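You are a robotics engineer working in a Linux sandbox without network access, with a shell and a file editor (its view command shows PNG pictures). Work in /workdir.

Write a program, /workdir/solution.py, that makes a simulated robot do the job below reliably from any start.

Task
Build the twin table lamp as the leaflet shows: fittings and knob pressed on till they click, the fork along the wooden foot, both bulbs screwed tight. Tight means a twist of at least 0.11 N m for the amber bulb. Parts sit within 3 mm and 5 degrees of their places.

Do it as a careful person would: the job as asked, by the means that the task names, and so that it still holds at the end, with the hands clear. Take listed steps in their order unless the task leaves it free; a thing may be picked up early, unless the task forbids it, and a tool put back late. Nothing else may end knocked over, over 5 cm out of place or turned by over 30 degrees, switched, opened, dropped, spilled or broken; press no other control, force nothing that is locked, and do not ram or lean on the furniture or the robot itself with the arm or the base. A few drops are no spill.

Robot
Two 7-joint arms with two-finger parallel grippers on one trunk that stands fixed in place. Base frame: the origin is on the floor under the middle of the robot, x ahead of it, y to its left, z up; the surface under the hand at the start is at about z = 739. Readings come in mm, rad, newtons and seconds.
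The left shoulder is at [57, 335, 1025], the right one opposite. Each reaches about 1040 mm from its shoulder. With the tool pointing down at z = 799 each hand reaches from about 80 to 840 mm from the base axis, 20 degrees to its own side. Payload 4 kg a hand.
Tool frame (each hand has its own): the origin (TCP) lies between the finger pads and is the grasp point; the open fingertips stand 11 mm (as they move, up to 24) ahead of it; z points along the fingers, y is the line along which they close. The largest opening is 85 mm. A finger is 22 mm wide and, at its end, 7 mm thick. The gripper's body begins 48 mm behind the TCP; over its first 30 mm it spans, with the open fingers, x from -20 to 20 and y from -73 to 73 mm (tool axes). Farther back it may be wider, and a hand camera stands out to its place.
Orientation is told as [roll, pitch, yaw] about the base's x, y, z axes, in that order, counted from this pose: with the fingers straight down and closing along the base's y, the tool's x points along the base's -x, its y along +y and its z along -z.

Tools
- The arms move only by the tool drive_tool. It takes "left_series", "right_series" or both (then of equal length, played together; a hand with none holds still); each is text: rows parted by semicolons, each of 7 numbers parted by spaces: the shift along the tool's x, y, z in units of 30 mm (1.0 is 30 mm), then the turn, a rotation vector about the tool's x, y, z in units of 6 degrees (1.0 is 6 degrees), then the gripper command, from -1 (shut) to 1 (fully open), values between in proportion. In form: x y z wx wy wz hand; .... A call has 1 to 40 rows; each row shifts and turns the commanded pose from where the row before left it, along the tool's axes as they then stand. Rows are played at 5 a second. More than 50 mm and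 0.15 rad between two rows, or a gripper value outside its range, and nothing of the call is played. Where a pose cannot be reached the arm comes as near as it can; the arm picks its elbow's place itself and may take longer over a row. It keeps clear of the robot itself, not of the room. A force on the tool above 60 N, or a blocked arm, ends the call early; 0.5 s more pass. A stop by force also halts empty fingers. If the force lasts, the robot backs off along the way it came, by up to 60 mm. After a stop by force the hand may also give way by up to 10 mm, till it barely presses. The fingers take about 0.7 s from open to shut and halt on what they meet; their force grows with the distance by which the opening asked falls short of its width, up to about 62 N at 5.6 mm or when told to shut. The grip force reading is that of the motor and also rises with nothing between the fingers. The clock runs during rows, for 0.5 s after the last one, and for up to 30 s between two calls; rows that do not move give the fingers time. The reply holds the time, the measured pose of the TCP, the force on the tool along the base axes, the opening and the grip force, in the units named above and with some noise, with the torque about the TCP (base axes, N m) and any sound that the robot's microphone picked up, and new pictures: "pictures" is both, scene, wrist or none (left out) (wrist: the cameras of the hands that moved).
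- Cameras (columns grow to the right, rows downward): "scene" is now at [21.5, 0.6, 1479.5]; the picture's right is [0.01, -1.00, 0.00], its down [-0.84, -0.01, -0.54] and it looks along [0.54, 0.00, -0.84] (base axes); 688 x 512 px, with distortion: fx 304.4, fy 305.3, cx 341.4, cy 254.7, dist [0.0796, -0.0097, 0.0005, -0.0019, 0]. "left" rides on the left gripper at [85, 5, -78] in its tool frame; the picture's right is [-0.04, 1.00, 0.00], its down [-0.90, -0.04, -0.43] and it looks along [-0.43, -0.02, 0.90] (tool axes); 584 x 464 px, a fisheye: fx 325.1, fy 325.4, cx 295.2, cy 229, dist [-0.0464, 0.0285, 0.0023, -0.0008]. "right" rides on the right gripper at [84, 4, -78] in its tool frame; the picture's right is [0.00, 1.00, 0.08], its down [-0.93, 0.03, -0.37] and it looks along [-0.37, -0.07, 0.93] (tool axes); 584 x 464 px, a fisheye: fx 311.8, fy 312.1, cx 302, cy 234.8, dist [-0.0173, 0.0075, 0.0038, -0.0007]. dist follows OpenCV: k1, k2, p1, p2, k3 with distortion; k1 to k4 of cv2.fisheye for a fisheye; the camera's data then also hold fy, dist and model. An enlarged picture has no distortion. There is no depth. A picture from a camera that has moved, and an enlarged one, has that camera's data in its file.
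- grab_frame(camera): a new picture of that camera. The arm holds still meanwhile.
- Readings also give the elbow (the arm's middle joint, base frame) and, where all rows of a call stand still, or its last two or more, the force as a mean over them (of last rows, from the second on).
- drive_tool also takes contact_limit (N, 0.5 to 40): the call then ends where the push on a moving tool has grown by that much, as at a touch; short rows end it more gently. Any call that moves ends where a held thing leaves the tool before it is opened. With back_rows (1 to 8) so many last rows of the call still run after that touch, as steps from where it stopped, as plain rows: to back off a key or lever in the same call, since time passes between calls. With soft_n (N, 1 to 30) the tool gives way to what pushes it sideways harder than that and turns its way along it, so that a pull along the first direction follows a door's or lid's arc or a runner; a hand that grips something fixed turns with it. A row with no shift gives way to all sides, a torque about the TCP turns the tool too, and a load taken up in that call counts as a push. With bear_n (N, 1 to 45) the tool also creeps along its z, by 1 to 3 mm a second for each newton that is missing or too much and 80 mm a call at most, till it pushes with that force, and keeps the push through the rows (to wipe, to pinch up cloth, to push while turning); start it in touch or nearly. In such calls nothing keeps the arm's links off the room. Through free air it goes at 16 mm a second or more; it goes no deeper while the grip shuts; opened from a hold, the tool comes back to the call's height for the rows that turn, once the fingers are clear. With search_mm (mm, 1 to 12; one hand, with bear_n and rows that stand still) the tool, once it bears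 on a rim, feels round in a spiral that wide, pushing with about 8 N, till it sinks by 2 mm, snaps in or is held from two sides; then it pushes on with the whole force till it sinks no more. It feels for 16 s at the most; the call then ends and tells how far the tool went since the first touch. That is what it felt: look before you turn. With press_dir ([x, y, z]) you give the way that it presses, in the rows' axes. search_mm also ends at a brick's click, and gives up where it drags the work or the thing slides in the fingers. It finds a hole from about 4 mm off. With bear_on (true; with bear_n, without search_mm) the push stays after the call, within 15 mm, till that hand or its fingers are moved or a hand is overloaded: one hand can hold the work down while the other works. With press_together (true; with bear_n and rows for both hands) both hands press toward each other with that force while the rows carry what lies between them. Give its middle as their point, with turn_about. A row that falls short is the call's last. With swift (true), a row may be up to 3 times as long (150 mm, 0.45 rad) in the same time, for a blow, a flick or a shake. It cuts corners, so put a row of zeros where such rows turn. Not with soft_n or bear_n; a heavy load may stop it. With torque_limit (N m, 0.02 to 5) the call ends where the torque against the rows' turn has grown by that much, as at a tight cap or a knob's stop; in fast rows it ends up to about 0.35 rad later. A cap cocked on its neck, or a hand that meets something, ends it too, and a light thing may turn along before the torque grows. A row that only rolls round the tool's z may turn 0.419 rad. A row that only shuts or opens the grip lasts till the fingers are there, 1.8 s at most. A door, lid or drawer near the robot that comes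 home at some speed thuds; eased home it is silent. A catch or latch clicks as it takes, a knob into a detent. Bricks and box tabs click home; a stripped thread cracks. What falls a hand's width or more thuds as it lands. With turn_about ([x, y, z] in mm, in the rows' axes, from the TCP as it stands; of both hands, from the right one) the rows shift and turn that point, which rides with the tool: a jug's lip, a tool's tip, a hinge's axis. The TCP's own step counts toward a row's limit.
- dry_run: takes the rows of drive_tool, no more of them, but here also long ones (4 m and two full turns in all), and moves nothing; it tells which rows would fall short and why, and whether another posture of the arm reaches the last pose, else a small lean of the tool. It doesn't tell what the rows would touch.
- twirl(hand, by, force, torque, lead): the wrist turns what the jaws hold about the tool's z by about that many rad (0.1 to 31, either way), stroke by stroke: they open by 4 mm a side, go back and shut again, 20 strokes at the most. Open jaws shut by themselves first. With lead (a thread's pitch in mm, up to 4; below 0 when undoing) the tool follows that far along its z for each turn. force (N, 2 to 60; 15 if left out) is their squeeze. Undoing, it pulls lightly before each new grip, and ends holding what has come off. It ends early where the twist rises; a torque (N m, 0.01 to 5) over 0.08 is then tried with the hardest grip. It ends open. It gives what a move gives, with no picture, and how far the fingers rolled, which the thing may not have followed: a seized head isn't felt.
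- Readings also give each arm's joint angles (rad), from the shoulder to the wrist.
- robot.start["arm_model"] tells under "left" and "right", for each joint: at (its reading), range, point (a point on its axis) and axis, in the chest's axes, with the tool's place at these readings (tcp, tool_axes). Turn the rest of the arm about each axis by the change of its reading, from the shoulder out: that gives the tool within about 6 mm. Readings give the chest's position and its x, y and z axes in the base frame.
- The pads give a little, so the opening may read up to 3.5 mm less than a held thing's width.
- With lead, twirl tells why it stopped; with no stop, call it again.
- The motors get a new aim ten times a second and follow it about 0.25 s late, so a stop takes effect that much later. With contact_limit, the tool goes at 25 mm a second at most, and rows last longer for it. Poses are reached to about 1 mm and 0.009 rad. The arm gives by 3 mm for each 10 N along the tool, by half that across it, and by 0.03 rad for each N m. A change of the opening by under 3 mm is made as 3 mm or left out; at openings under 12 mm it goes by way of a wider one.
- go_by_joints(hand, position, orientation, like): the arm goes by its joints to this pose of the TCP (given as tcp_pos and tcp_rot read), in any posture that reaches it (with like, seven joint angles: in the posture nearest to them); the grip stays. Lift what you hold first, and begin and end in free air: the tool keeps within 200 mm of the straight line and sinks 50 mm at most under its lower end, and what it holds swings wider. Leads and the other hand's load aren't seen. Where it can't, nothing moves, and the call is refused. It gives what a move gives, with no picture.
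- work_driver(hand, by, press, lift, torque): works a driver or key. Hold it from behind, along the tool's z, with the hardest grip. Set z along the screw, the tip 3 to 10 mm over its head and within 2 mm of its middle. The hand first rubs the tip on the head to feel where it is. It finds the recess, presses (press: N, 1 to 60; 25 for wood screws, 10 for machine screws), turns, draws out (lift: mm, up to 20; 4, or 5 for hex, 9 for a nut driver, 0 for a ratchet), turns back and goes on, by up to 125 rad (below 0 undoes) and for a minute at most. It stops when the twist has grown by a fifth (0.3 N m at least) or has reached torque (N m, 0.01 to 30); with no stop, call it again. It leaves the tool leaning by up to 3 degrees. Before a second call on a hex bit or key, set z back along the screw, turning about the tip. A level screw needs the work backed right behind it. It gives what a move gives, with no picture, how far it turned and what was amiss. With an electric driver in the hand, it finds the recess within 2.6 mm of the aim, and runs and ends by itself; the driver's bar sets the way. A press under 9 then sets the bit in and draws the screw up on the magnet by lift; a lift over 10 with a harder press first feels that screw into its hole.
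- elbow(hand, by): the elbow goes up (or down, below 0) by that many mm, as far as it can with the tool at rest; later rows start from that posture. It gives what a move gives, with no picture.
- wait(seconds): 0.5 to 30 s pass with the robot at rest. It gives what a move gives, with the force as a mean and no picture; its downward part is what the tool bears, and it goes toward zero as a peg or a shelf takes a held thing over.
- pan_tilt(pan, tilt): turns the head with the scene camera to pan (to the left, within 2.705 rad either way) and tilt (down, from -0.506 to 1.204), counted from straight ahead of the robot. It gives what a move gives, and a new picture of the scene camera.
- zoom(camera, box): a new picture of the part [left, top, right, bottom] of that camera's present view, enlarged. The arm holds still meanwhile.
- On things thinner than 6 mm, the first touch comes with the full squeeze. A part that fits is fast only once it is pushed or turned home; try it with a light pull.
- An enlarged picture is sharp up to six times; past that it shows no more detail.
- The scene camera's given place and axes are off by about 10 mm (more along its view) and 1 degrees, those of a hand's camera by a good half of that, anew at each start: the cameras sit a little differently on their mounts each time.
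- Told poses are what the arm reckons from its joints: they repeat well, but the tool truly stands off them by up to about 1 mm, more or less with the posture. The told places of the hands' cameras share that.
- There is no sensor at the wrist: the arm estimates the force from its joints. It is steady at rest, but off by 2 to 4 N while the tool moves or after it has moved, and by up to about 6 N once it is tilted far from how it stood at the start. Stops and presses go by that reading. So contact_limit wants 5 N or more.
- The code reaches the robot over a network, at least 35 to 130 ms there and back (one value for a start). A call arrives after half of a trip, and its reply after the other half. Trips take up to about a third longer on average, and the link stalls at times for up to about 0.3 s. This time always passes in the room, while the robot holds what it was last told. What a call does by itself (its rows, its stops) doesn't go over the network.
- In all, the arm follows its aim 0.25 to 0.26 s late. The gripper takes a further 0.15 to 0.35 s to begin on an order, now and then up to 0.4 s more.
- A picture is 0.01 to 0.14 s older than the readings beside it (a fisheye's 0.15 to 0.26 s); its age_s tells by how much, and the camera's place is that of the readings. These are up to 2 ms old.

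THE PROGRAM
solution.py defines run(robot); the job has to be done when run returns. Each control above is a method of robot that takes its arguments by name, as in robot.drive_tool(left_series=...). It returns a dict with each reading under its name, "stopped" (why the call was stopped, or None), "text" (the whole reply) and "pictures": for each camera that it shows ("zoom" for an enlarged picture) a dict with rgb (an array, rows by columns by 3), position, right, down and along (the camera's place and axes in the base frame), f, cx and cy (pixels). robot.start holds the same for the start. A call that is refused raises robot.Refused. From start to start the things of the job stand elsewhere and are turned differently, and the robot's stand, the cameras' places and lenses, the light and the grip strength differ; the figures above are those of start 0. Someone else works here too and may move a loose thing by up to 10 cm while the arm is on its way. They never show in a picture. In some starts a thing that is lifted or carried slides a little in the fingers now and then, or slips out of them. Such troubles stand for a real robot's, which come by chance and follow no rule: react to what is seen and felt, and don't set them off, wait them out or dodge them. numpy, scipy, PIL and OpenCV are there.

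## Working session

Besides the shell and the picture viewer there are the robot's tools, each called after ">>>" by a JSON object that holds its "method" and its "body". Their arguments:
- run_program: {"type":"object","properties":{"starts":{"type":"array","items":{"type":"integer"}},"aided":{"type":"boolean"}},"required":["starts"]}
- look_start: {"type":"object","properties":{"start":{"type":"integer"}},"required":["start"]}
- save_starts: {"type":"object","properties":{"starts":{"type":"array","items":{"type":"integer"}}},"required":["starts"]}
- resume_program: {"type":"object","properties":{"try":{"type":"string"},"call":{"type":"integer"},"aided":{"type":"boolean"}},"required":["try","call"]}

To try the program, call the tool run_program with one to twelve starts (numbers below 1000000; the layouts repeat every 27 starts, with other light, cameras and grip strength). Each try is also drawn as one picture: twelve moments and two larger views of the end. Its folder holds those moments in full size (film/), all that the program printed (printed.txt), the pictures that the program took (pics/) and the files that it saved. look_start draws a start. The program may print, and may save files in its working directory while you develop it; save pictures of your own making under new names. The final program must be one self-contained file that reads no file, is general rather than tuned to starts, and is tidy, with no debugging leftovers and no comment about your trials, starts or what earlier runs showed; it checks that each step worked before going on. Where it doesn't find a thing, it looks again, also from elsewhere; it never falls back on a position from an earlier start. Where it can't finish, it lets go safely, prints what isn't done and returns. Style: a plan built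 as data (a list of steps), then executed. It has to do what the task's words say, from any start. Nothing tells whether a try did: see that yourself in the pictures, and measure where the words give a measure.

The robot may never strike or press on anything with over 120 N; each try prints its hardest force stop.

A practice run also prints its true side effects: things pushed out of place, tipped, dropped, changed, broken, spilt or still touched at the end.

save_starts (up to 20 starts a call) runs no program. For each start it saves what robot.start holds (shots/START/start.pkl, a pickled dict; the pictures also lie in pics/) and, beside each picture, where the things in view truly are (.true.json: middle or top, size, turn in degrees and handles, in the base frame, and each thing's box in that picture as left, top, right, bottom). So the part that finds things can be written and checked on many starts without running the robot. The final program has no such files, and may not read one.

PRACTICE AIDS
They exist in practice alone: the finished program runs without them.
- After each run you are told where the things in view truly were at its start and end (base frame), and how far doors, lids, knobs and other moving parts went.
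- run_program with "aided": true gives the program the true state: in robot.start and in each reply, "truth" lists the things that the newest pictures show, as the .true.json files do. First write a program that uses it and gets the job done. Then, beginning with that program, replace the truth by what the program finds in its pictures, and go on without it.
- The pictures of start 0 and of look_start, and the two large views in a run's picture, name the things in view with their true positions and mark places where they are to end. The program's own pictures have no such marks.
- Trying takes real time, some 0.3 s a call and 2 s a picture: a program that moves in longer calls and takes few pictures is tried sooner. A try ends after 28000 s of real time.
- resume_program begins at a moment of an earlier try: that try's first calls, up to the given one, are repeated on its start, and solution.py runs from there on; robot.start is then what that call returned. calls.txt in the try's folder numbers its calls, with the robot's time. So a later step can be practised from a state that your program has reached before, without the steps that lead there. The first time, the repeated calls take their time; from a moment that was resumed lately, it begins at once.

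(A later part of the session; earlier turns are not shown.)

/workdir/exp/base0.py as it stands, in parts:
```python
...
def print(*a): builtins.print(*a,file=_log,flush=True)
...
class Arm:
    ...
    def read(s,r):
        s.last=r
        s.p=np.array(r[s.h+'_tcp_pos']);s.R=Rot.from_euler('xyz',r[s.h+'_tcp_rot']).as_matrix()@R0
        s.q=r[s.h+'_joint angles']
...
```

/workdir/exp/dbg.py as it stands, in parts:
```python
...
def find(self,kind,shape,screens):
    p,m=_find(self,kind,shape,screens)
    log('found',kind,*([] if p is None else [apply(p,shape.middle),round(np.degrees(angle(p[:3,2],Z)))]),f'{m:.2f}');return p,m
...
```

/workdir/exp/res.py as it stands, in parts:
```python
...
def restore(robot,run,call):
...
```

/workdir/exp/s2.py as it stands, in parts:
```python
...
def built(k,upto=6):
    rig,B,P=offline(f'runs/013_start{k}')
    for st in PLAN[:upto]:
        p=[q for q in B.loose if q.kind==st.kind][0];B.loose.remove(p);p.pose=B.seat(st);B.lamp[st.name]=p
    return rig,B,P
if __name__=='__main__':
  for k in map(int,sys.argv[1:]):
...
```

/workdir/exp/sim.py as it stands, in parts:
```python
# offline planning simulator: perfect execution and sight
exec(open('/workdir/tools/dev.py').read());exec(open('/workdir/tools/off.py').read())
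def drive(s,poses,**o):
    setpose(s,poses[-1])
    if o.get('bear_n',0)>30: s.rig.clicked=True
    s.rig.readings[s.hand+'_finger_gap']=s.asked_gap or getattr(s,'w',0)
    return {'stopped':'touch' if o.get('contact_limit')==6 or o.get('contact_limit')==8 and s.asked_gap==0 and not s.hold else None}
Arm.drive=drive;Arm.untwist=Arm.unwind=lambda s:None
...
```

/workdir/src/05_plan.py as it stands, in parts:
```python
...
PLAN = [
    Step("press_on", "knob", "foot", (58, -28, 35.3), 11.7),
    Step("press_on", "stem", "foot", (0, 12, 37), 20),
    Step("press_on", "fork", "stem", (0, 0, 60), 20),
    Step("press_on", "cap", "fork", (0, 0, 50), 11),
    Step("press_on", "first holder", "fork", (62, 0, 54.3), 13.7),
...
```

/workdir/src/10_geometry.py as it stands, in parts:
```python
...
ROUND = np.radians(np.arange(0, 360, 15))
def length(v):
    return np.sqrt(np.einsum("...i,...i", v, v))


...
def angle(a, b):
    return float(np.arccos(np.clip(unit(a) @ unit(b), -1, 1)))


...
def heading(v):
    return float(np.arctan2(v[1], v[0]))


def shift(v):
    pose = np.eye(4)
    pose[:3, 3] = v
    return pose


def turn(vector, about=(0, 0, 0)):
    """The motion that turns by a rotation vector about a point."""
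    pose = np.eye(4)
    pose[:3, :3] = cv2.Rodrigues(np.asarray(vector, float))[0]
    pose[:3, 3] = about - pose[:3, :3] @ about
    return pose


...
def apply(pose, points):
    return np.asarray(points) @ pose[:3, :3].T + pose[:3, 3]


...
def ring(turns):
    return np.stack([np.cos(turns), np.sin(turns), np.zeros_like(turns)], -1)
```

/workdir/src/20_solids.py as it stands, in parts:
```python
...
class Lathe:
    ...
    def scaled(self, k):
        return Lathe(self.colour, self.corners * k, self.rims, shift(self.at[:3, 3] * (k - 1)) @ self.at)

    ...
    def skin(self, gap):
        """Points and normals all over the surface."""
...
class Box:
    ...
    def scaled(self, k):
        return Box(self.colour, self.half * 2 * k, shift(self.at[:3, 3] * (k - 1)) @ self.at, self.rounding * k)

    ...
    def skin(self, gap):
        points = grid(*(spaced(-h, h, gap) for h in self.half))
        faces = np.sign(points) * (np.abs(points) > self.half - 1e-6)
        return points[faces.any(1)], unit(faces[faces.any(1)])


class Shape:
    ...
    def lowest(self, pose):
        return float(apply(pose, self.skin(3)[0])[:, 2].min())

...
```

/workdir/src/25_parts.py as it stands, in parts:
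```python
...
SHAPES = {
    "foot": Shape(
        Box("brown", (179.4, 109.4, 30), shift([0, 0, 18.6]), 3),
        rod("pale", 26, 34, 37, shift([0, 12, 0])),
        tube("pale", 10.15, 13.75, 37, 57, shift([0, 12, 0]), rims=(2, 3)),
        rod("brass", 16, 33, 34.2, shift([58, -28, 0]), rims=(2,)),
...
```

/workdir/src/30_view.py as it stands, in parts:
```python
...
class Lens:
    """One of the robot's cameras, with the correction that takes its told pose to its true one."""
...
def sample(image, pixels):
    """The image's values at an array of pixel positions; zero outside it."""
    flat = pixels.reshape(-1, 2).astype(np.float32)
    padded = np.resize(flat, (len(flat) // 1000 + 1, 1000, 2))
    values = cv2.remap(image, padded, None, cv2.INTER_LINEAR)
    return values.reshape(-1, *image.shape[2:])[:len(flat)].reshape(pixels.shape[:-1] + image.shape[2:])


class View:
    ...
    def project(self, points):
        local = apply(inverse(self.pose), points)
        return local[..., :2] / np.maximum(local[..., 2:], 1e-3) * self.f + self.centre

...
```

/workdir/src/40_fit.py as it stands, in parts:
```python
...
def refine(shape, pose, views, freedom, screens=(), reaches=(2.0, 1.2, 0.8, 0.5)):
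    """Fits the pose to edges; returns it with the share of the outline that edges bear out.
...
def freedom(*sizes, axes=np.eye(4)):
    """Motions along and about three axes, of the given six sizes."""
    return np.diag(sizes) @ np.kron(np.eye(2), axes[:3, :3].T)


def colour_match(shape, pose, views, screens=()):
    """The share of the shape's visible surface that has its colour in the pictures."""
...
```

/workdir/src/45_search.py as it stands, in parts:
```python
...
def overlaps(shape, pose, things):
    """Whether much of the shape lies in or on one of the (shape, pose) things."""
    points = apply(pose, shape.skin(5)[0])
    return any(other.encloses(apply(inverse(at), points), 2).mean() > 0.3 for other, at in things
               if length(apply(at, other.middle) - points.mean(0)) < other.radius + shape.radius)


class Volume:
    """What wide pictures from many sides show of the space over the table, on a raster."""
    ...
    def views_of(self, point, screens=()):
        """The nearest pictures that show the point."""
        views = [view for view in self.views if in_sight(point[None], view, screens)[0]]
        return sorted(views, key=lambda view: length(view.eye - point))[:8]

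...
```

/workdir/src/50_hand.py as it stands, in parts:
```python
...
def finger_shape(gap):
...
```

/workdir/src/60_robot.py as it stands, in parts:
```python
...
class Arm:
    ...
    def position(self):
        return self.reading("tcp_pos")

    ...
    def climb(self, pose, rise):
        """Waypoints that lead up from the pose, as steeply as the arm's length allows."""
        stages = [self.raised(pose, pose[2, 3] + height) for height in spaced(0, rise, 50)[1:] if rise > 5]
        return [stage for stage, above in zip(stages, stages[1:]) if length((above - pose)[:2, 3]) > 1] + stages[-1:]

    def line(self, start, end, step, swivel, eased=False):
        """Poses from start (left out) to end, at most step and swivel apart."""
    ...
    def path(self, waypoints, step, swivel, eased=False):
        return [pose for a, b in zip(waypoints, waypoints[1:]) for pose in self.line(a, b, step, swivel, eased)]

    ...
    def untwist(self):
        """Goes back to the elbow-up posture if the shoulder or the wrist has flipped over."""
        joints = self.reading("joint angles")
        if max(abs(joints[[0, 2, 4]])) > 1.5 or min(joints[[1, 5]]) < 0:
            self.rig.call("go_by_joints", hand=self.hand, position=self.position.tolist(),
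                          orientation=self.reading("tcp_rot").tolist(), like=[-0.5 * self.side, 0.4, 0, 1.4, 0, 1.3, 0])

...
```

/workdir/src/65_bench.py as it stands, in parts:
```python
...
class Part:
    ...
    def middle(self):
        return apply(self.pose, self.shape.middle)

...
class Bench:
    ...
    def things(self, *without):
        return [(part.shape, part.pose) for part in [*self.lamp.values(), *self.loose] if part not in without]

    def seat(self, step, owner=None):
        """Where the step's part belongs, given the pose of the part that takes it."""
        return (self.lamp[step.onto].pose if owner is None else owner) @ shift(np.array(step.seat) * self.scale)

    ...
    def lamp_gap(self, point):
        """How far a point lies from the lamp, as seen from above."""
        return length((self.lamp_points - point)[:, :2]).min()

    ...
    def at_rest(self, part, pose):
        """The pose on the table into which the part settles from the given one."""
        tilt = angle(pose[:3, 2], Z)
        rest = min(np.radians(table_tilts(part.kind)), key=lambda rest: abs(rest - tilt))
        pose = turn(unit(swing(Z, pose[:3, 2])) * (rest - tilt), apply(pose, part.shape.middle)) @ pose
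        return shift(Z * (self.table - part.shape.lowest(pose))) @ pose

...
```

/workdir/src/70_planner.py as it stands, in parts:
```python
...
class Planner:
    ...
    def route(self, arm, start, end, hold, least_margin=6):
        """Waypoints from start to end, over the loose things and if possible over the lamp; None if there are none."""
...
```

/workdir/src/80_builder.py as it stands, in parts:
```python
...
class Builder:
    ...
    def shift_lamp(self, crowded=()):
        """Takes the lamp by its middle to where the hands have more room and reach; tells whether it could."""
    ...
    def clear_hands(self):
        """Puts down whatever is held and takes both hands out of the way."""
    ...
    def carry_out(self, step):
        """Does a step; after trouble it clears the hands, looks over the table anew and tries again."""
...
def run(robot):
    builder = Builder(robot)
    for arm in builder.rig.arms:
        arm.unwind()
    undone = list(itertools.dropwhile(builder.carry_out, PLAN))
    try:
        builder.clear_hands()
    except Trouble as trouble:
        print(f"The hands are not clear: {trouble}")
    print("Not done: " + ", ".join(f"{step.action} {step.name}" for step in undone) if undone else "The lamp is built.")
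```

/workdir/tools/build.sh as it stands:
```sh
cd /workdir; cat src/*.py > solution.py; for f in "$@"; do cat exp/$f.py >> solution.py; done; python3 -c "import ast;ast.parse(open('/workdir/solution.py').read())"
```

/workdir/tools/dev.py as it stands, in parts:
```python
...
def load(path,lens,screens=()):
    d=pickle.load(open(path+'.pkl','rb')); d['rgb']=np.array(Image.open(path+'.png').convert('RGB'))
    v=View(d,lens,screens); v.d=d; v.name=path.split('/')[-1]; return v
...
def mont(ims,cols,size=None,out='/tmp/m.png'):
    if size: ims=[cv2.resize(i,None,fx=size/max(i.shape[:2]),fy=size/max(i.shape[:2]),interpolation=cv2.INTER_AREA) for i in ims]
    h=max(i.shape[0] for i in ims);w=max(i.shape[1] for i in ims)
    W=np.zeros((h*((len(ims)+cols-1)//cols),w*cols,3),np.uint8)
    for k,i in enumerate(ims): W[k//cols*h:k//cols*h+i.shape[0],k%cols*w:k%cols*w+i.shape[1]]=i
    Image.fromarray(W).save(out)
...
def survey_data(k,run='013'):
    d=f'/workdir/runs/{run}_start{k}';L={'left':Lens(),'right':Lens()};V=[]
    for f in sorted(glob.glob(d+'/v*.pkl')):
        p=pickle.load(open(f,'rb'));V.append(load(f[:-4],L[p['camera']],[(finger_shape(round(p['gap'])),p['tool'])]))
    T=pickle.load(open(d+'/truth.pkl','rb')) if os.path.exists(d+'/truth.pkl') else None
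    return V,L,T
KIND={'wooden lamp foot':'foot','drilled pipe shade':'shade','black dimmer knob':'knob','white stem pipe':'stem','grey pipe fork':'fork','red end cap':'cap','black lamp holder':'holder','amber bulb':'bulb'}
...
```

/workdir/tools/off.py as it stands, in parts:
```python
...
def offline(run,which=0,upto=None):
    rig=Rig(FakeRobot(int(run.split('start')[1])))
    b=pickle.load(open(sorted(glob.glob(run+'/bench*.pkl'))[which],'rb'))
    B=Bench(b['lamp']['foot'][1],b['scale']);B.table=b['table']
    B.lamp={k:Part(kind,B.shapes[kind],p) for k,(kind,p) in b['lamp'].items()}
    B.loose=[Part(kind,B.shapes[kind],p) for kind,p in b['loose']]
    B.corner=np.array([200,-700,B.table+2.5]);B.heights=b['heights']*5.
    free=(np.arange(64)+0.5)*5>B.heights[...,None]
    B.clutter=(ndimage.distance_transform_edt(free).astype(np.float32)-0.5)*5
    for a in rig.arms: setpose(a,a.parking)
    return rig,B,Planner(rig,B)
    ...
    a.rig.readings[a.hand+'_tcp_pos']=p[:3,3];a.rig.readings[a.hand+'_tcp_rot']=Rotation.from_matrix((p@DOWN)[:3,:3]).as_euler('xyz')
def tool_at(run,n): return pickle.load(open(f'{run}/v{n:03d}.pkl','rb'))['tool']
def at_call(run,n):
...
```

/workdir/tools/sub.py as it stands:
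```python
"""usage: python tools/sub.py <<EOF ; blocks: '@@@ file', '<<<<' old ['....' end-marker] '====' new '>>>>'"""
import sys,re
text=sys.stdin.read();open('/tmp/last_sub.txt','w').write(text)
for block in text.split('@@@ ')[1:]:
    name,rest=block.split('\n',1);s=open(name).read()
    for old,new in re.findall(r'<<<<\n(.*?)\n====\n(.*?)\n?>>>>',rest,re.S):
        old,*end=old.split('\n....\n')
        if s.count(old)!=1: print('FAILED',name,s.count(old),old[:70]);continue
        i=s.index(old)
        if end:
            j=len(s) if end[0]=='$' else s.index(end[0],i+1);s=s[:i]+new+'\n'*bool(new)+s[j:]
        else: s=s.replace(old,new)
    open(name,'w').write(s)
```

View /tmp/m.png

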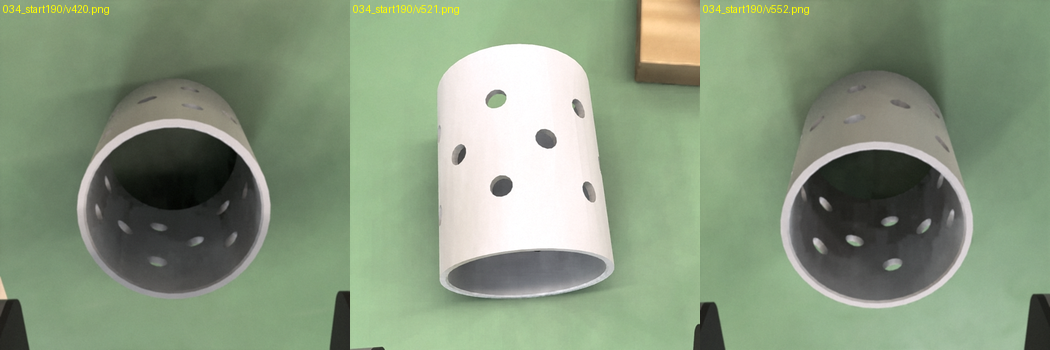

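```bash
cd /workdir && cat > exp/det3.py <<'EOF'
# replays Volume.find for one kind on a survey of a run: RUN:INDEX:KIND[,KIND]
exec(open('/workdir/tools/dev.py').read());exec(open('/workdir/tools/off.py').read())
def survey(run,which):
    run='/workdir/runs/'+run;rig,B,P=offline(run,0)
    f=sorted(glob.glob(run+'/bench*.pkl'),key=lambda f:int(f.split('bench')[1][:-4]))[which];b=pickle.load(open(f,'rb'))
    B.lamp={k:Part(kind,B.shapes[kind],p) for k,(kind,p) in b['lamp'].items()};B.loose=[Part(kind,B.shapes[kind],p) for kind,p in b['loose']]
    V=[]
    for n,(fix,tint) in zip(b['views'],b['fix']):
        L=Lens();L.fix,L.table_tint=fix,tint;p=pickle.load(open(f'{run}/v{n:03d}.pkl','rb'));V.append(load(f'{run}/v{n:03d}',L,[(finger_shape(round(p['gap'])),p['tool'])]))
    return B,Volume(V,B.table)
if __name__=='__main__':
  _bo=best_of
  def best_of(fits):
    fits=list(fits)
    if sys._getframe(1).f_code.co_name=='find':
        top=_bo(fits)[0];d={}
        for p,m in fits:
            if p is not None and length(apply(p,S.middle)-apply(top,S.middle))<15: t=round(np.degrees(angle(p[:3,2],Z)));d[t]=max(d.get(t,0),round(float(m),2))
        print(a,kind,None if top is None else apply(top,S.middle).round(),d,flush=True)
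    return _bo(fits)
  for a in sys.argv[1:]:
    run,w,kinds=a.split(':');B,vol=survey(run.replace('_','_start'),int(w))
    for kind in kinds.split(','):
        S=B.shapes[kind];vol.find(kind,S,B.things(*[p for p in B.loose if p.kind==kind]))
EOF
OMP_NUM_THREADS=1 python exp/det3.py 036_117:0:knob,cap 036_117:1:knob 036_117:2:knob 036_117:3:knob 036_115:1:knob & OMP_NUM_THREADS=1 python exp/det3.py 036_112:2:knob 036_112:5:cap 036_112:7:holder 036_112:8:holder 036_115:2:stem; wait
```

```text
036_112:2:knob knob [ 792. -355.  756.] {0: 0.44, 90: 0.69, 180: 0.33}
036_117:0:knob,cap knob [698.  15. 750.] {0: 0.84, 180: 0.61, 90: 0.52}
036_117:0:knob,cap cap [702. 268. 750.] {0: 0.57, 180: 0.39, 90: 0.42}
036_112:5:cap cap [ 373. -190.  752.] {180: 0.49, 0: 0.48, 90: 0.46}
036_117:1:knob knob [444. 111. 782.] {90: 0.38}
036_117:2:knob knob [384. 294. 751.] {0: 0.61, 180: 0.53, 90: 0.4}
036_112:7:holder holder [609. 643. 770.] {114: 0.19}
036_117:3:knob knob [ 410. -196.  752.] {0: 0.75, 180: 0.65, 90: 0.46}
036_112:8:holder holder [ 482. -154.  765.] {114: 0.68, 36: 0.28}
036_115:1:knob knob [387.  22. 778.] {0: 0.37, 180: 0.31, 90: 0.57}
036_115:2:stem stem [725. 343. 759.] {90: 0.29}
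```

```bash
cd /workdir && cat > exp/flip.py <<'EOF'
exec(open('/workdir/tools/dev.py').read())
from collections import defaultdict
R=defaultdict(list);ims=[]
for run in sorted(glob.glob('runs/03[456]_*')+glob.glob('runs/028_*')+glob.glob('runs/023_*')):
    s,F=pickle.load(open(run+'/fits.pkl','rb'));table=pickle.load(open(sorted(glob.glob(run+'/bench*.pkl'))[0],'rb'))['table']
    for who,kind,n,g,pose,m in F:
        if who=='sight' and kind in('knob','cap') and abs(pose[2,2])>.99:
            S=SHAPES[kind].scaled(s)
            if S.lowest(pose)>table+5: continue
            L=Lens();v=load(f'{run}/v{n[0]:03d}',L);L.fix,L.table_tint=v.d['fix'],np.r_[v.d['tint'],4.8][:3];v.screens=[(finger_shape(round(v.d['gap'])),v.d['tool'])]
            mid=apply(pose,S.middle);up=shift(mid)@shift(-S.middle);dn=turn(X*np.pi,mid)@up
            ms=[refine(S,p,[v],freedom(1,1,.3,0,0,0))[1] for p in (up,dn)]
            r={'knob':3.2,'cap':10.2}[kind]*s;top=mid+Z*S.middle[2]
            t=lambda r:sample(v.tint,v.project(top+r*ring(ROUND)))[:,2]
            step=np.median(t(r+1.7)-t(r-1.7));cen=np.median(t(11.7*s))-np.median(t(1))
            inv='036_start117' in run and n[0]>200 or '036_start112' in run and kind=='cap' and 600<n[0]<640
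            R[kind,inv].append((ms[1]/ms[0],step,cen))
            if kind=='cap' and '036_start112' in run: ims.append(v.rgb)
for k,x in R.items(): print(k,len(x),'min',np.min(x,0),'med',np.median(x,0),'max',np.max(x,0))
mont(ims,4,260)
EOF
OMP_NUM_THREADS=1 python exp/flip.py
```

```text
('knob', False) 66 min [ 0.8  -0.03 -0.1 ] med [ 0.88 -0.    0.02] max [0.92 0.05 0.22]
('cap', False) 58 min [ 0.41 -0.17 -0.32] med [0.65 0.01 0.06] max [1.01 0.33 0.4 ]
('cap', True) 2 min [1.2  0.76 0.31] med [1.28 0.83 0.35] max [1.36 0.9  0.4 ]
('knob', True) 12 min [1.   1.38 1.38] med [1.01 1.6  1.63] max [1.08 1.66 1.69]
```

View /tmp/m.png

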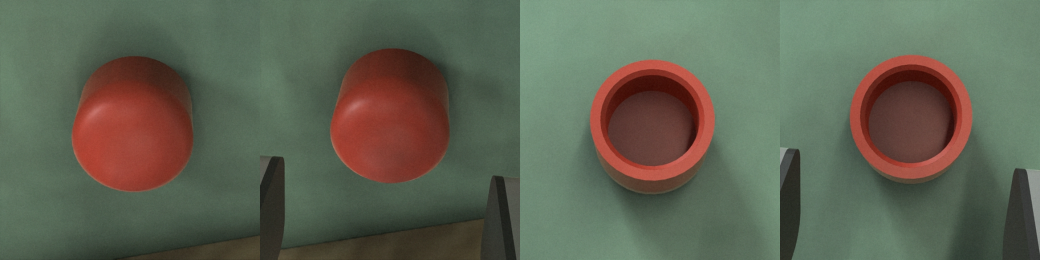

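```bash
cd /workdir && cat > exp/flip2.py <<'EOF'
exec(open('/workdir/tools/dev.py').read())
from collections import defaultdict
R=defaultdict(list)
for run in sorted(glob.glob('runs/03[456]_*')+glob.glob('runs/028_*')):
  fs=sorted(glob.glob(run+'/bench*.pkl'),key=lambda f:int(f.split('bench')[1][:-4]))
  for w,f in enumerate(fs[:8 if '036_start117' in run else 6 if '036_start112' in run else 1]):
    b=pickle.load(open(f,'rb'));s=b['scale'];V=[]
    for n,(fix,tint) in zip(b['views'],b['fix']):
        L=Lens();L.fix,L.table_tint=fix,np.r_[tint,4.8][:3];p=pickle.load(open(f'{run}/v{n:03d}.pkl','rb'));V.append(load(f'{run}/v{n:03d}',L,[(finger_shape(round(p['gap'])),p['tool'])]))
    vol=Volume.__new__(Volume);vol.views=V
    for kind,pose in b['loose']:
        if kind in('knob','cap') and abs(pose[2,2])>.99:
            S=SHAPES[kind].scaled(s);mid=apply(pose,S.middle);top=mid+Z*S.middle[2];r={'knob':3.2,'cap':10.2}[kind]*s
            scr=[(SHAPES[k].scaled(s),p) for k,p in b['loose'] if p is not pose]
            st=[np.median(np.subtract(*(sample(v.tint,v.project(top+(r+d)*ring(ROUND)))[:,2] for d in (1.7,-1.7)))) for v in vol.views_of(top,scr)]
            inv='036_start117' in run and w>1 and kind=='knob' or '036_start112' in run and kind=='cap' and w==5
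            R[kind,inv].append((np.median(st),np.mean(st),max(st)))
for k,x in R.items(): print(k,len(x),'min',np.min(x,0),'med',np.median(x,0),'max',np.max(x,0))
EOF
OMP_NUM_THREADS=1 python exp/flip2.py; sed -n '/^class Shape/,$p' src/20_solids.py | grep -n "def \|self\.[a-z]* =" 
```

```text
('cap', False) 35 min [-0.11 -0.12 -0.08] med [0.04 0.04 0.1 ] max [0.14 0.15 0.2 ]
('knob', False) 25 min [-0.01 -0.12 -0.  ] med [-0.    0.    0.01] max [0.01 0.02 0.07]
('cap', True) 1 min [0.65 0.61 0.82] med [0.65 0.61 0.82] max [0.65 0.61 0.82]
('knob', True) 6 min [0.47 0.51 0.86] med [0.75 0.73 0.95] max [0.81 0.75 1.01]
4:    def __init__(self, *solids):
5:        self.solids = solids
7:    def scaled(self, k):
10:    def exact_distance(self, points):
14:    def raster(self):
21:    def distance(self, points):
29:    def outline(self, eye, gap):
35:    def skin(self, gap):
45:    def hulls(self):
48:    def encloses(self, points, margin):
54:    def middle(self):
59:    def radius(self):
63:    def top(self):
68:    def lowest(self, pose):
71:    def hides(self, points, eye):
88:def joined(things):
98:def rod(colour, radius, low, high, at=np.eye(4), rims=(1, 2)):
102:def tube(colour, bore, radius, low, high, at=np.eye(4), rims=(0, 1, 2, 3)):
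```

```bash
cd /workdir && python tools/sub.py <<'EOF'
@@@ src/45_search.py
<<<<
    """Whether much of the shape lies in or on one of the (shape, pose) things."""
    points = apply(pose, shape.skin(5)[0])
====
    """Whether much of the shape, its underside apart, lies in or on one of the (shape, pose) things."""
    points, normals, _ = shape.skin(5)
    points = apply(pose, points[normals @ pose[2, :3] > -0.9])
>>>>
<<<<
class Volume:
====
def by_its_bore(kind, shape, pose, views):
    """The pose of a knob or cap that stands on an end: it is upside down if a dark bore shows on top."""
    middle, bore = apply(pose, shape.middle), BORES[kind] * shape.top / SHAPES[kind].top
    rims = np.array([middle + Z * shape.middle[2] + radius * ring(ROUND) for radius in (bore + 1.7, bore - 1.7)])
    darker = np.median([np.subtract(*sample(view.tint, view.project(rims))[..., 2]) for view in views])
    return shift(middle) @ turn(X * np.pi * (darker > 0.3)) @ shift(-shape.middle)


class Volume:
>>>>
<<<<
            if not overlaps(shape, pose, screens):
                fits.append((pose, support * np.sqrt(colour_match(shape, pose, views, screens)) * 0.85 ** odd))
====
            merit = support * np.sqrt(colour_match(shape, pose, views, screens)) * 0.85 ** odd
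            if kind in BORES and abs(pose[2, 2]) > 0.9:
                pose = by_its_bore(kind, shape, pose, views)
            if not overlaps(shape, pose, screens):
                fits.append((pose, merit))
>>>>
<<<<
            odd = int(pose[2, 2] < -0.9) + (kind != "fork" and abs(shape.lowest(pose) - self.table) > 4)
====
            aloft = kind != "fork" and abs(shape.lowest(pose) - self.table) > 4
            odd = int(aloft) + (kind not in BORES and pose[2, 2] < -0.9)
>>>>
@@@ src/25_parts.py
<<<<
# The tilts, in degrees
====
BORES = {"knob": 3.2, "cap": 10.2}  # the radius of the hole in their underside

# The tilts, in degrees
>>>>
@@@ src/80_builder.py
<<<<
    def press_on(self, step):
====
    def press_on(self, step, other_end=False):
>>>>
<<<<
        part.pose[2, 3] = self.bench.seat(step)[2, 3]

====
        part.pose[2, 3] = self.bench.seat(step)[2, 3]
        if not self.rig.clicked and step.kind == "stem" and not other_end:  # its two ends look alike
            part.pose = turn(X * np.pi, part.middle) @ part.pose
            self.bench.loose.append(self.bench.lamp.pop(step.name))
            self.press_on(step, other_end=True)
        elif not self.rig.clicked:
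            self.doubts.append(f"the {step.name} sits home, but no click was heard")

>>>>
<<<<
        self.tight = False     # whether the present bulb has been tightened
====
        self.tight = False     # whether the present bulb has been tightened
        self.doubts = []
>>>>
<<<<
    except Trouble as trouble:
        print(f"The hands are not clear: {trouble}")
    print("Not done: " + ", ".join(f"{step.action} {step.name}" for step in undone) if undone else "The lamp is built.")
====
    except Trouble as trouble:
        builder.doubts.append(f"the hands are not clear, since {trouble}")
    faults = [f"{step.action} {step.name}" for step in undone] + builder.doubts
    print("Not done: " + "; ".join(faults) if faults else "The lamp is built.")
>>>>
EOF
cat > exp/e16.py <<'EOF'

def run(robot):
    b=restore(robot,'036_start112',391);B=b.bench
    def tr(s):
        r=robot.grab_frame(camera='scene')
        print(s,[(t['name'],t['centre'],t['tilt']) for t in r['truth'] if 'stem' in t['name']],b.rig.clicked)
    b.clear_hands();tr('start')
    print(b.carry_out(PLAN[1]),b.doubts);b.clear_hands();tr('end')
EOF
sh tools/build.sh dbg res e16; sed -n '391,396p' runs/036_start112/calls.txt | cut -c1-60,300-; OMP_NUM_THREADS=1 python exp/det3.py 036_117:0:knob,cap 036_117:1:knob 036_117:2:knob 036_117:3:knob 036_115:1:knob & OMP_NUM_THREADS=1 python exp/det3.py 036_112:2:knob 036_112:5:cap; wait
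```

```text
391 864.4 s drive_tool
392 866.1 s drive_tool
393 867.9 s drive_tool
394 870.5 s drive_tool
395 874.2 s drive_tool
396 875.3 s dry_run
036_112:2:knob knob [ 792. -355.  756.] {0: 0.44, 90: 0.69}
036_117:0:knob,cap knob [698.  15. 750.] {0: 0.84, 90: 0.52}
036_117:0:knob,cap cap [702. 268. 750.] {0: 0.57, 90: 0.42}
036_112:5:cap cap [ 373. -190.  752.] {180: 0.57, 90: 0.46}
036_117:1:knob knob [442. 110. 783.] {0: 0.6, 90: 0.38}
036_117:2:knob knob [384. 294. 750.] {180: 0.62, 90: 0.4}
036_117:3:knob knob [ 410. -196.  750.] {180: 0.76, 90: 0.46}
036_115:1:knob knob [387.  22. 778.] {0: 0.37, 90: 0.57}
```

>>> {"method": "resume_program", "body": {"try": "036_start112", "call": 394, "aided": true}}

```text
start 112: the program crashed; ended at 1536 s after 225 calls; force stops 0; side effects: none; picture: runs/037_start112/film.png
truly, at the start (base frame, mm): wooden lamp foot middle [489.0, -75.0, 771.0], turned -179.0 degrees; drilled pipe shade middle [488.0, 148.0, 777.0], turned 102.0 degrees; drilled pipe shade middle [724.0, 201.0, 777.0], turned 35.0 degrees; black dimmer knob middle [699.0, -366.0, 751.0], turned 22.0 degrees; white stem pipe middle [569.0, 69.0, 782.0], turned -71.0 degrees; grey pipe fork middle [740.0, -33.0, 796.0], turned -101.0 degrees; red end cap middle [646.0, -144.0, 752.0], turned -77.0 degrees; black lamp holder middle [426.0, -325.0, 766.0], turned -156.0 degrees; amber bulb middle [655.0, 2.0, 757.0], turned 148.0 degrees; black lamp holder middle [606.0, -335.0, 767.0], turned -119.0 degrees; amber bulb middle [747.0, -162.0, 757.0], turned 62.0 degrees; blue gland nut middle [529.0, 265.0, 767.0], turned -106.0 degrees; opal bulb middle [632.0, 237.0, 775.0], turned -106.0 degrees; white cable gland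 middle [579.0, 252.0, 763.0], turned -106.0 degrees; four-hole block middle [621.0, -248.0, 752.0], turned -87.0 degrees; cream lamp holder middle [483.0, 329.0, 762.0], turned -84.0 degrees
truly, at the end (base frame, mm): 
start [('white stem pipe', [489.0, -87.0, 819.0], 180)] False
stem: the left arm stopped short: out of reach
stem: the fingers met something on their way to the foot
stem: the left arm has no clear way
stem: the left arm has no clear way
stem: the left arm has no clear way
stem: the left arm has no clear way
stem: the left arm has no clear way
stem: the left arm has no clear way
False []
Traceback (most recent call last):
  File "solution.py", line 2218, in run
    print(b.carry_out(PLAN[1]),b.doubts);b.clear_hands();tr('end')
                                         ~~~~~~~~~~~~~^^
  File "solution.py", line 2078, in clear_hands
    self.park(arm)
    ~~~~~~~~~^^^^^
  File "solution.py", line 1594, in park
    self.move(arm, arm.parking)
    ~~~~~~~~~^^^^^^^^^^^^^^^^^^
  File "solution.py", line 1601, in move
    raise Trouble(f"the {arm.hand} arm has no clear way")
<run_path>.Trouble: the left arm has no clear way
```

```bash
cd /workdir && grep -v "fit spot_foot\|^found [^s]\|found shade\|every row" runs/037_start112/log.txt | sed "s/'contact_limit'/cl/" | awk '/STEP/{p=1} p' | grep -n "" | grep -E -B4 "TROUBLE|^[0-9]*:way|found|update" | cut -c1-165 | sed -n 1,62p
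```

```text
11: #14 r t 895.3 [491.2 -85.5 882.9] F [-10.1 -6.9 50.3] gap 0.0 J [0.8 0.6 0.5 1.6 -0.4 1. 0.3] 
12: #15 r {'bear_n': 1} t 897.0 [489.7 -85.4 883.2] F [1.2 -0.9 0.5] gap 0.0 J [0.9 0.6 0.5 1.6 -0.4 1. 0.3] 
13: #16 r t 899.8 [489.4 -85.6 944.3] F [1.1 -2.2 -2. ] gap 0.0 J [0.9 0.6 0.6 1.5 -0.3 1.2 0.3] 
14: #17 r t 903.4 [468.1 -560. 1020.8] F [0.3 -1.4 -2.6] gap 0.0 J [0. 0.5 0.8 1.5 -0.4 1.4 0.8] 
15:way 915 None
16:way 915 None
17:way 915 None
18:way 915 None
--
27: #27 r {cl: 25} t 953.6 [456. -45.9 805.5] F [0.4 -2.3 -12. ] gap 27.6 J [1.1 1.1 0.4 1.1 0.1 1.5 0.8] 
28: #28 r t 955.2 [456.3 -45.4 806.3] F [1.8 -1.2 2.5] gap 39.1 J [1.1 1.1 0.4 1.1 0.1 1.5 0.8] 
29: #29 r t 957.8 [456.1 -5.7 853.9] F [1.9 -0.3 2.3] gap 39.1 J [1.1 1.1 0.4 0.9 0.1 1.7 0.8] 
30: #30 r t 963.9 [471.8 -559.2 1021.4] F [-0.3 -1.3 -1.5] gap 39.1 J [0. 0.5 0.8 1.4 -0.4 1.4 0.8] 
31:way 905 None
32:way 905 None
33:way 905 None
34:way 905 None
35: #32 l t 998.7 [448. -54.7 871.5] F [-10.9 7.3 7.1] gap 41.2 J [0.8 0.7 -0. 1.4 0. 1.1 0. ] 
36:TROUBLE the left arm stopped short: out of reach
--
63: #83 l t 1092.3 [506.8 -52.5 964.8] F [-2.3 -0.5 -2.1] gap 85.1 J [1. 0.8 0.3 1. 0.2 1.4 0.8] 
64: #85 l t 1095.2 [596.9 147.6 1012.2] F [1. -2.1 -1. ] gap 85.1 J [0.1 0.7 -0. 1.1 -0.4 1.4 1.6] 
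65: #87 l t 1099.4 [459.9 80.4 997.8] F [2.1 -0.5 -1.9] gap 85.1 J [0.4 0.3 -0.2 1.6 0.1 1. 2.2] 
66:fit fit foot [84, 65] d [1.6 -1.6 0. ] rot [0. 0. 0.2] m 0.59
67:fit update stem [84, 61] d [-0.4 0.1 -0.3] rot [0.3 0.1 -0. ] m 0.80
--
77: #100 l t 1153.4 [459.1 -58.9 882.5] F [-8.1 9.2 48.7] gap 0.0 J [0.9 0.7 0.2 1.3 -0.1 1.1 0.1] 
78: #101 l {'bear_n': 1} t 1155.1 [457.3 -57.2 882.1] F [-0.1 0.6 0.1] gap 0.0 J [0.9 0.7 0.2 1.3 -0.1 1.1 0.1] 
79: #102 l t 1157.7 [457.2 -57.2 943.7] F [-0.2 0.6 -0.8] gap 0.0 J [0.9 0.7 0.2 1.3 -0.1 1.2 0.1] 
80: #103 l t 1161.9 [469.1 560.7 1018.8] F [1.1 -0.5 -2.3] gap 0.0 J [-0.1 0.4 0.6 1.4 -0.2 1.3 0.7] 
81:way 907 None
82:way 907 None
83:way 907 None
84:way 907 None
--
95: #115 r t 1215.4 [454.2 -18.1 806.8] F [1.4 -1.3 -1.7] gap 39.1 J [0.7 1.1 0.7 1.2 -1. 1.7 -0.4] 
96: #116 r t 1217.9 [488.5 -37.4 853.9] F [-0.1 -1.6 -2.2] gap 39.1 J [0.6 1.1 0.7 1.1 -1. 1.8 -0.4] 
97: #117 r t 1220.7 [522.4 -57.3 901.4] F [1.8 -0.3 -2.5] gap 39.1 J [0.5 1.1 0.6 0.9 -0.9 1.9 -0.5] 
98: #118 r t 1224.5 [469.4 -559.9 1020.4] F [0. -2.4 0.4] gap 39.1 J [-0. 0.5 0.8 1.4 -0.3 1.4 0.8] 
99:way 896 None
100:way 896 None
101:way 896 None
102:way 896 None
--
113: #130 l {cl: 25} t 1275.2 [444.6 30.6 809.9] F [-2.5 -9.2 3.2] gap 27.6 J [0.7 0.7 0.1 1.7 -0.1 0.8 0.5] 
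114: #131 l t 1277.2 [444.6 30.7 810.1] F [0.7 -0.8 -0.5] gap 39.1 J [0.7 0.7 0.1 1.7 -0.1 0.8 0.5] 
115: #132 l t 1279.7 [446.4 37.5 870.3] F [0.2 0.1 -2.4] gap 39.1 J [0.7 0.6 0.1 1.6 -0.1 0.9 0.5] 
116: #133 l t 1283.7 [469. 560.3 1020.2] F [2.3 -0.5 -1.7] gap 39.1 J [-0.1 0.4 0.6 1.4 -0.2 1.3 0.7] 
117:way 897 None
118:way 897 None
119:way 897 None
120:way 897 None
--
122:fit sight foot [136] d [1. -1.3 -0.1] rot [0. 0. 0.3] m 0.72
123: #137 r t 1320.2 [445.8 31.3 837.2] F [0.8 -1.9 -0.7] gap 39.1 J [1. 0.7 0.4 1.5 -0.3 0.9 0.3] 
124:fit sight foot [138] d [-0.1 0. 0.2] rot [0. 0. -0.1] m 0.72
125: #139 r {cl: 8} t 1323.8 [446.5 32.3 811.1] F [0.3 -1.6 -1.7] gap 39.1 J [0.9 0.8 0.3 1.5 -0.3 0.9 0.3] stopped in row 13 (right hand): TOUCH 
126:TROUBLE the fingers met something on their way to the foot
--
151: #185 l t 1411.5 [564. 138.1 964.2] F [-1.2 0.6 -0.2] gap 85.1 J [0.8 0.7 0.3 1.2 0.2 1.3 0.7] 
152: #187 l t 1414.4 [578.9 357.2 1012.3] F [1.9 -1.9 -0.5] gap 85.1 J [-0.2 0.6 0.1 1.3 -0.5 1.4 1.7] 
153: #189 l t 1418.7 [473.3 245.4 997.2] F [-0.2 0.5 -0.9] gap 85.1 J [0.1 0.2 -0.1 1.8 0.1 1. 2.2] 
```

```bash
cd /workdir && grep -v "^found [^s]\|found shade\|every row" runs/037_start112/log.txt | sed "s/'contact_limit'/cl/" | sed -n '/#189/,$p' | cut -c1-140 | grep -v "fit spot_foot" | head -34
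```

```text
 #189 l t 1418.7 [473.3 245.4 997.2] F [-0.2 0.5 -0.9] gap 85.1 J [0.1 0.2 -0.1 1.8 0.1 1. 2.2] 
fit fit foot [186, 190] d [0.7 -2.5 0. ] rot [0. 0. -0.1] m 0.54
fit update stem [190, 165] d [-0.5 0.2 0.5] rot [0.7 -0.3 0. ] m 0.69
 #191 l t 1448.0 [469. 559.9 1020.4] F [0. -1.6 -0.6] gap 85.1 J [-0.2 0.4 0.5 1.4 -0.2 1.3 0.7] 
 #193 r t 1453.5 [445.4 30.2 944.3] F [-0.1 -1.6 -0.5] gap 0.0 J [1. 0.6 0.5 1.4 -0.3 1.2 0.3] 
fit sight stem [194] d [0.3 1.4 0. ] rot [0. 0. 0.] m 0.88
 #195 r t 1455.0 [446.1 30.8 913.2] F [3.4 0.2 -1.1] gap 0.0 J [1. 0.7 0.5 1.4 -0.3 1.1 0.3] 
 #196 r {cl: 8} t 1458.5 [446.2 31.3 883.1] F [0.8 -4.2 -0.3] gap 0.0 J [1. 0.7 0.5 1.5 -0.3 1.1 0.3] stopped in row 14 (right hand): TOUCH 
 #198 r {'bear_n': 25} t 1460.4 [447.6 31.9 883.4] F [-2.6 -5.3 25.3] gap 0.0 J [1. 0.7 0.5 1.5 -0.3 1.1 0.3] 
 #199 r {'bear_n': 35} t 1462.2 [447.6 31.8 883.3] F [-5.4 -7.5 35.4] gap 0.0 J [1. 0.7 0.5 1.5 -0.3 1.1 0.3] 
 #200 r {'bear_n': 45} t 1464.0 [447.6 31.8 883.2] F [-7.6 -9.4 43.9] gap 0.0 J [1. 0.7 0.5 1.5 -0.3 1.1 0.3] 
 #201 r {'bear_n': 45} t 1465.7 [447.7 31.9 883.2] F [-8.1 -9.7 45.4] gap 0.0 J [1. 0.7 0.5 1.5 -0.3 1.1 0.3] 
 #202 r t 1467.5 [447.7 31.9 883.2] F [-7.8 -10.3 50.4] gap 0.0 J [1. 0.7 0.5 1.5 -0.3 1.1 0.3] 
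 #203 r {'bear_n': 1} t 1469.2 [446.1 31.1 883. ] F [2.3 -1.2 1.6] gap 0.0 J [1. 0.7 0.5 1.5 -0.3 1.1 0.3] 
 #204 r t 1472.0 [446.7 31.5 944. ] F [0.2 -1.8 -2.5] gap 0.0 J [1. 0.6 0.5 1.4 -0.3 1.2 0.3] 
 #205 r t 1476.2 [470.7 -560.4 1019.1] F [1.8 -0.6 0.6] gap 0.0 J [0. 0.5 0.8 1.4 -0.4 1.4 0.9] 
way 864 None
way 864 None
way 864 None
way 864 None
 #207 l t 1513.2 [433.5 -18.3 853.8] F [-0.9 -1. -2.6] gap 39.1 J [1. 1. 0. 1.1 0.5 1.6 0.7] 
fit sight foot [208] d [-0.4 -0.1 -0.1] rot [0. -0. 0.] m 0.80
 #209 l t 1514.8 [437.5 1.3 830.5] F [-0.6 -0.9 -1.1] gap 39.1 J [1. 1. 0. 1.2 0.5 1.5 0.7] 
fit sight foot [210] d [-0. 0. 0.2] rot [0. 0. -0.] m 0.80
 #211 l {cl: 8} t 1518.2 [442.5 20. 807.3] F [-0.4 -0.9 -0.9] gap 39.1 J [1. 1. 0. 1.2 0.5 1.4 0.6] 
 #212 l t 1519.9 [442.5 19.9 807.2] F [0.4 -1.6 -0.8] gap 26.4 J [1. 1. 0. 1.2 0.5 1.4 0.6] 
 #213 l {cl: 25} t 1521.3 [442. 20.5 807.7] F [-0.3 -1.6 -15.1] gap 26.4 J [1. 1. 0. 1.2 0.5 1.4 0.6] 
 #214 l {cl: 25} t 1526.2 [443.3 -25.4 817.2] F [-1.4 -0.1 -18.3] gap 26.4 J [1. 1.1 0. 1. 0.5 1.6 0.7] 
 #215 l {cl: 25} t 1527.9 [442.3 -25.1 807.4] F [-1. -0.1 -15.6] gap 26.4 J [1. 1.1 0. 1. 0.5 1.5 0.7] 
 #216 l t 1530.2 [442.4 -25.3 807.4] F [0.7 -0.1 -2.1] gap 39.1 J [1. 1.1 0. 1. 0.5 1.5 0.7] 
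 #217 l t 1533.0 [431.8 -63.8 854.9] F [-0.5 -0.5 -1.6] gap 39.1 J [1.1 1.1 0. 0.8 0.4 1.7 0.7] 
TROUBLE the left arm has no clear way
TROUBLE the left arm has no clear way
TROUBLE the left arm has no clear way
```

```bash
cd /workdir && python tools/sub.py <<'EOF'
@@@ src/65_bench.py
<<<<
                yield [self.at_rest(part, shift(spot) @ turned @ shift(-part.shape.middle))
                       for spot in spots for turned in turns]
====
                aloft = shift(Z * 5 * (part.kind == "stem" and tilt > 0))  # the fingers are wider than a lying stem
                yield [aloft @ self.at_rest(part, shift(spot) @ turned @ shift(-part.shape.middle))
                       for spot in spots for turned in turns]
>>>>
<<<<
    @property
    def crown(self):
====
    @property
    def riders(self):
        """The loose parts that lie on the lamp."""
        return [part for part in self.loose if self.lamp_gap(part.middle) < 8 and part.shape.lowest(part.pose) > self.table + 20]

    @property
    def crown(self):
>>>>
<<<<
    def update(self, volume, step):
====
    def move_lamp(self, motion):
        self.move([*self.lamp.values(), *self.riders], motion)

    def update(self, volume, step):
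>>>>
<<<<
        self.move(self.lamp.values(), pose @ inverse(foot.pose))
====
        self.move_lamp(pose @ inverse(foot.pose))
>>>>
@@@ src/80_builder.py
<<<<
    def park(self, arm):
....
    def move(self, arm, pose):
====
    def park(self, arm):
        """Takes an arm out of the way; one that seems hemmed in first feels its way up."""
        if length(arm.position - arm.parking[:3, 3]) > 15:
            if self.planner and not self.planner.route(arm, arm.pose, arm.parking, arm.hold, 1.5):
                self.feel_along(arm, arm.climb(arm.pose, arm.parking[2, 3] - arm.position[2]))
            self.move(arm, arm.parking)
            arm.untwist()

>>>>
<<<<
        for stage in arm.path([arm.pose, *wary], 70, 0.5):
====
        self.feel_along(arm, wary)

    def feel_along(self, arm, waypoints):
        for stage in arm.path([arm.pose, *waypoints], 70, 0.5):
>>>>
<<<<
            self.bench.move(self.bench.lamp.values(), pose @ inverse(foot.pose))
====
            self.bench.move_lamp(pose @ inverse(foot.pose))
>>>>
<<<<
        self.bench.move(self.bench.lamp.values(), shift((arm.position - start[:3, 3]) * [1, 1, 0]))
====
        self.bench.move_lamp(shift((arm.position - start[:3, 3]) * [1, 1, 0]))
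>>>>
<<<<
            if way:
                cramped = way.cost
....
                continue
====
            candidates, near = ([way.hold.part] if way.cost > bearable else [], 45) if way else (parts, 110)
            crowded = [part for part in candidates if self.bench.lamp_gap(part.middle) < near and part not in self.bench.riders]
            if crowded and self.shift_lamp(parts):
>>>>
EOF
sed -n '/def fetch/,/no hand can take/p' src/80_builder.py | tail -14; sh tools/build.sh dbg res e16
```

```text
            direct = self.planner.transfer(by_cost(sum(picks.values(), [])), *self.entry(step))
            detour = self.planner.detour(picks) if not direct or direct.cost > bearable else None
            way = detour if detour and (not direct or detour.cost < direct.cost - 10) else direct
            candidates, near = ([way.hold.part] if way.cost > bearable else [], 45) if way else (parts, 110)
            crowded = [part for part in candidates if self.bench.lamp_gap(part.middle) < near and part not in self.bench.riders]
            if crowded and self.shift_lamp(parts):
                continue
            if not way:
                break
            self.take_up(way)
            if way is direct:
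                return way.arm
            self.put_down(way.arm)
        raise Trouble(f"no hand can take the {step.kind} to its seat")
```

>>> {"method": "resume_program", "body": {"try": "036_start112", "call": 394, "aided": true}}

```text
start 112: the program ran to its end; ended at 1085 s after 101 calls; force stops 0; side effects: none; picture: runs/038_start112/film.png
truly, at the start (base frame, mm): wooden lamp foot middle [489.0, -75.0, 771.0], turned -179.0 degrees; drilled pipe shade middle [488.0, 148.0, 777.0], turned 102.0 degrees; drilled pipe shade middle [724.0, 201.0, 777.0], turned 35.0 degrees; black dimmer knob middle [699.0, -366.0, 751.0], turned 22.0 degrees; white stem pipe middle [569.0, 69.0, 782.0], turned -71.0 degrees; grey pipe fork middle [740.0, -33.0, 796.0], turned -101.0 degrees; red end cap middle [646.0, -144.0, 752.0], turned -77.0 degrees; black lamp holder middle [426.0, -325.0, 766.0], turned -156.0 degrees; amber bulb middle [655.0, 2.0, 757.0], turned 148.0 degrees; black lamp holder middle [606.0, -335.0, 767.0], turned -119.0 degrees; amber bulb middle [747.0, -162.0, 757.0], turned 62.0 degrees; blue gland nut middle [529.0, 265.0, 767.0], turned -106.0 degrees; opal bulb middle [632.0, 237.0, 775.0], turned -106.0 degrees; white cable gland middle [579.0, 252.0, 763.0], turned -106.0 degrees; four-hole block middle [621.0, -248.0, 752.0], turned -87.0 degrees; cream lamp holder middle [483.0, 329.0, 762.0], turned -84.0 degrees
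truly, at the end (base frame, mm): wooden lamp foot middle [489.0, -75.0, 771.0], turned -179.0 degrees; drilled pipe shade middle [488.0, 148.0, 777.0], turned 102.0 degrees; drilled pipe shade middle [724.0, 201.0, 777.0], turned 35.0 degrees; black dimmer knob middle [430.0, -48.0, 786.0], turned 58.0 degrees; white stem pipe middle [489.0, -87.0, 819.0], turned 161.0 degrees; grey pipe fork middle [740.0, -33.0, 796.0], turned -101.0 degrees; red end cap middle [646.0, -144.0, 752.0], turned -77.0 degrees; black lamp holder middle [426.0, -325.0, 766.0], turned -156.0 degrees; amber bulb middle [655.0, 2.0, 757.0], turned 148.0 degrees; black lamp holder middle [606.0, -335.0, 767.0], turned -119.0 degrees; amber bulb middle [747.0, -162.0, 757.0], turned 62.0 degrees; black lamp body middle [668.0, 642.0, 803.0], turned -29.0 degrees; cream lamp holder middle [483.0, 329.0, 762.0], turned -84.0 degrees; slim shade jar middle [707.0, 414.0, 786.0], turned -63.0 degrees; silver reflector cone middle [638.0, 341.0, 759.0], turned 110.0 degrees; blue gland nut middle [529.0, 265.0, 767.0], turned -106.0 degrees
start [('white stem pipe', [489.0, -87.0, 819.0], 180)] False
True []
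end [('white stem pipe', [489.0, -87.0, 819.0], 0)] True
```

```bash
cd /workdir && cat > /tmp/t3.py <<'EOF'
exec(open('/workdir/tools/dev.py').read())
run='runs/034_start190';s,F=pickle.load(open(run+'/fits.pkl','rb'));ims=[]
for who,kind,n,g,pose,m in F:
    if n and n[0] in(420,521,523,552) and kind=='shade':
        L=Lens();v=load(f'{run}/v{n[0]:03d}',L);L.fix=v.d['fix'];e=heading(apply(inverse(pose),v.eye))
        a=e+np.linspace(-1,1,170);z=np.arange(75,-5,-1/3)
        P=(28*ring(a)[None]+Z*z[:,None,None])*s;im=sample(v.rgb,v.project(apply(pose,P))).copy()
        for h in range(0,71,5): cv2.line(im,(0,(75-h)*3),(200 if h%35==0 else 10,(75-h)*3),(255,0,0),1)
        ims.append(im)
mont(ims,4)
EOF
python /tmp/t3.py
```

```text
(no output)
```

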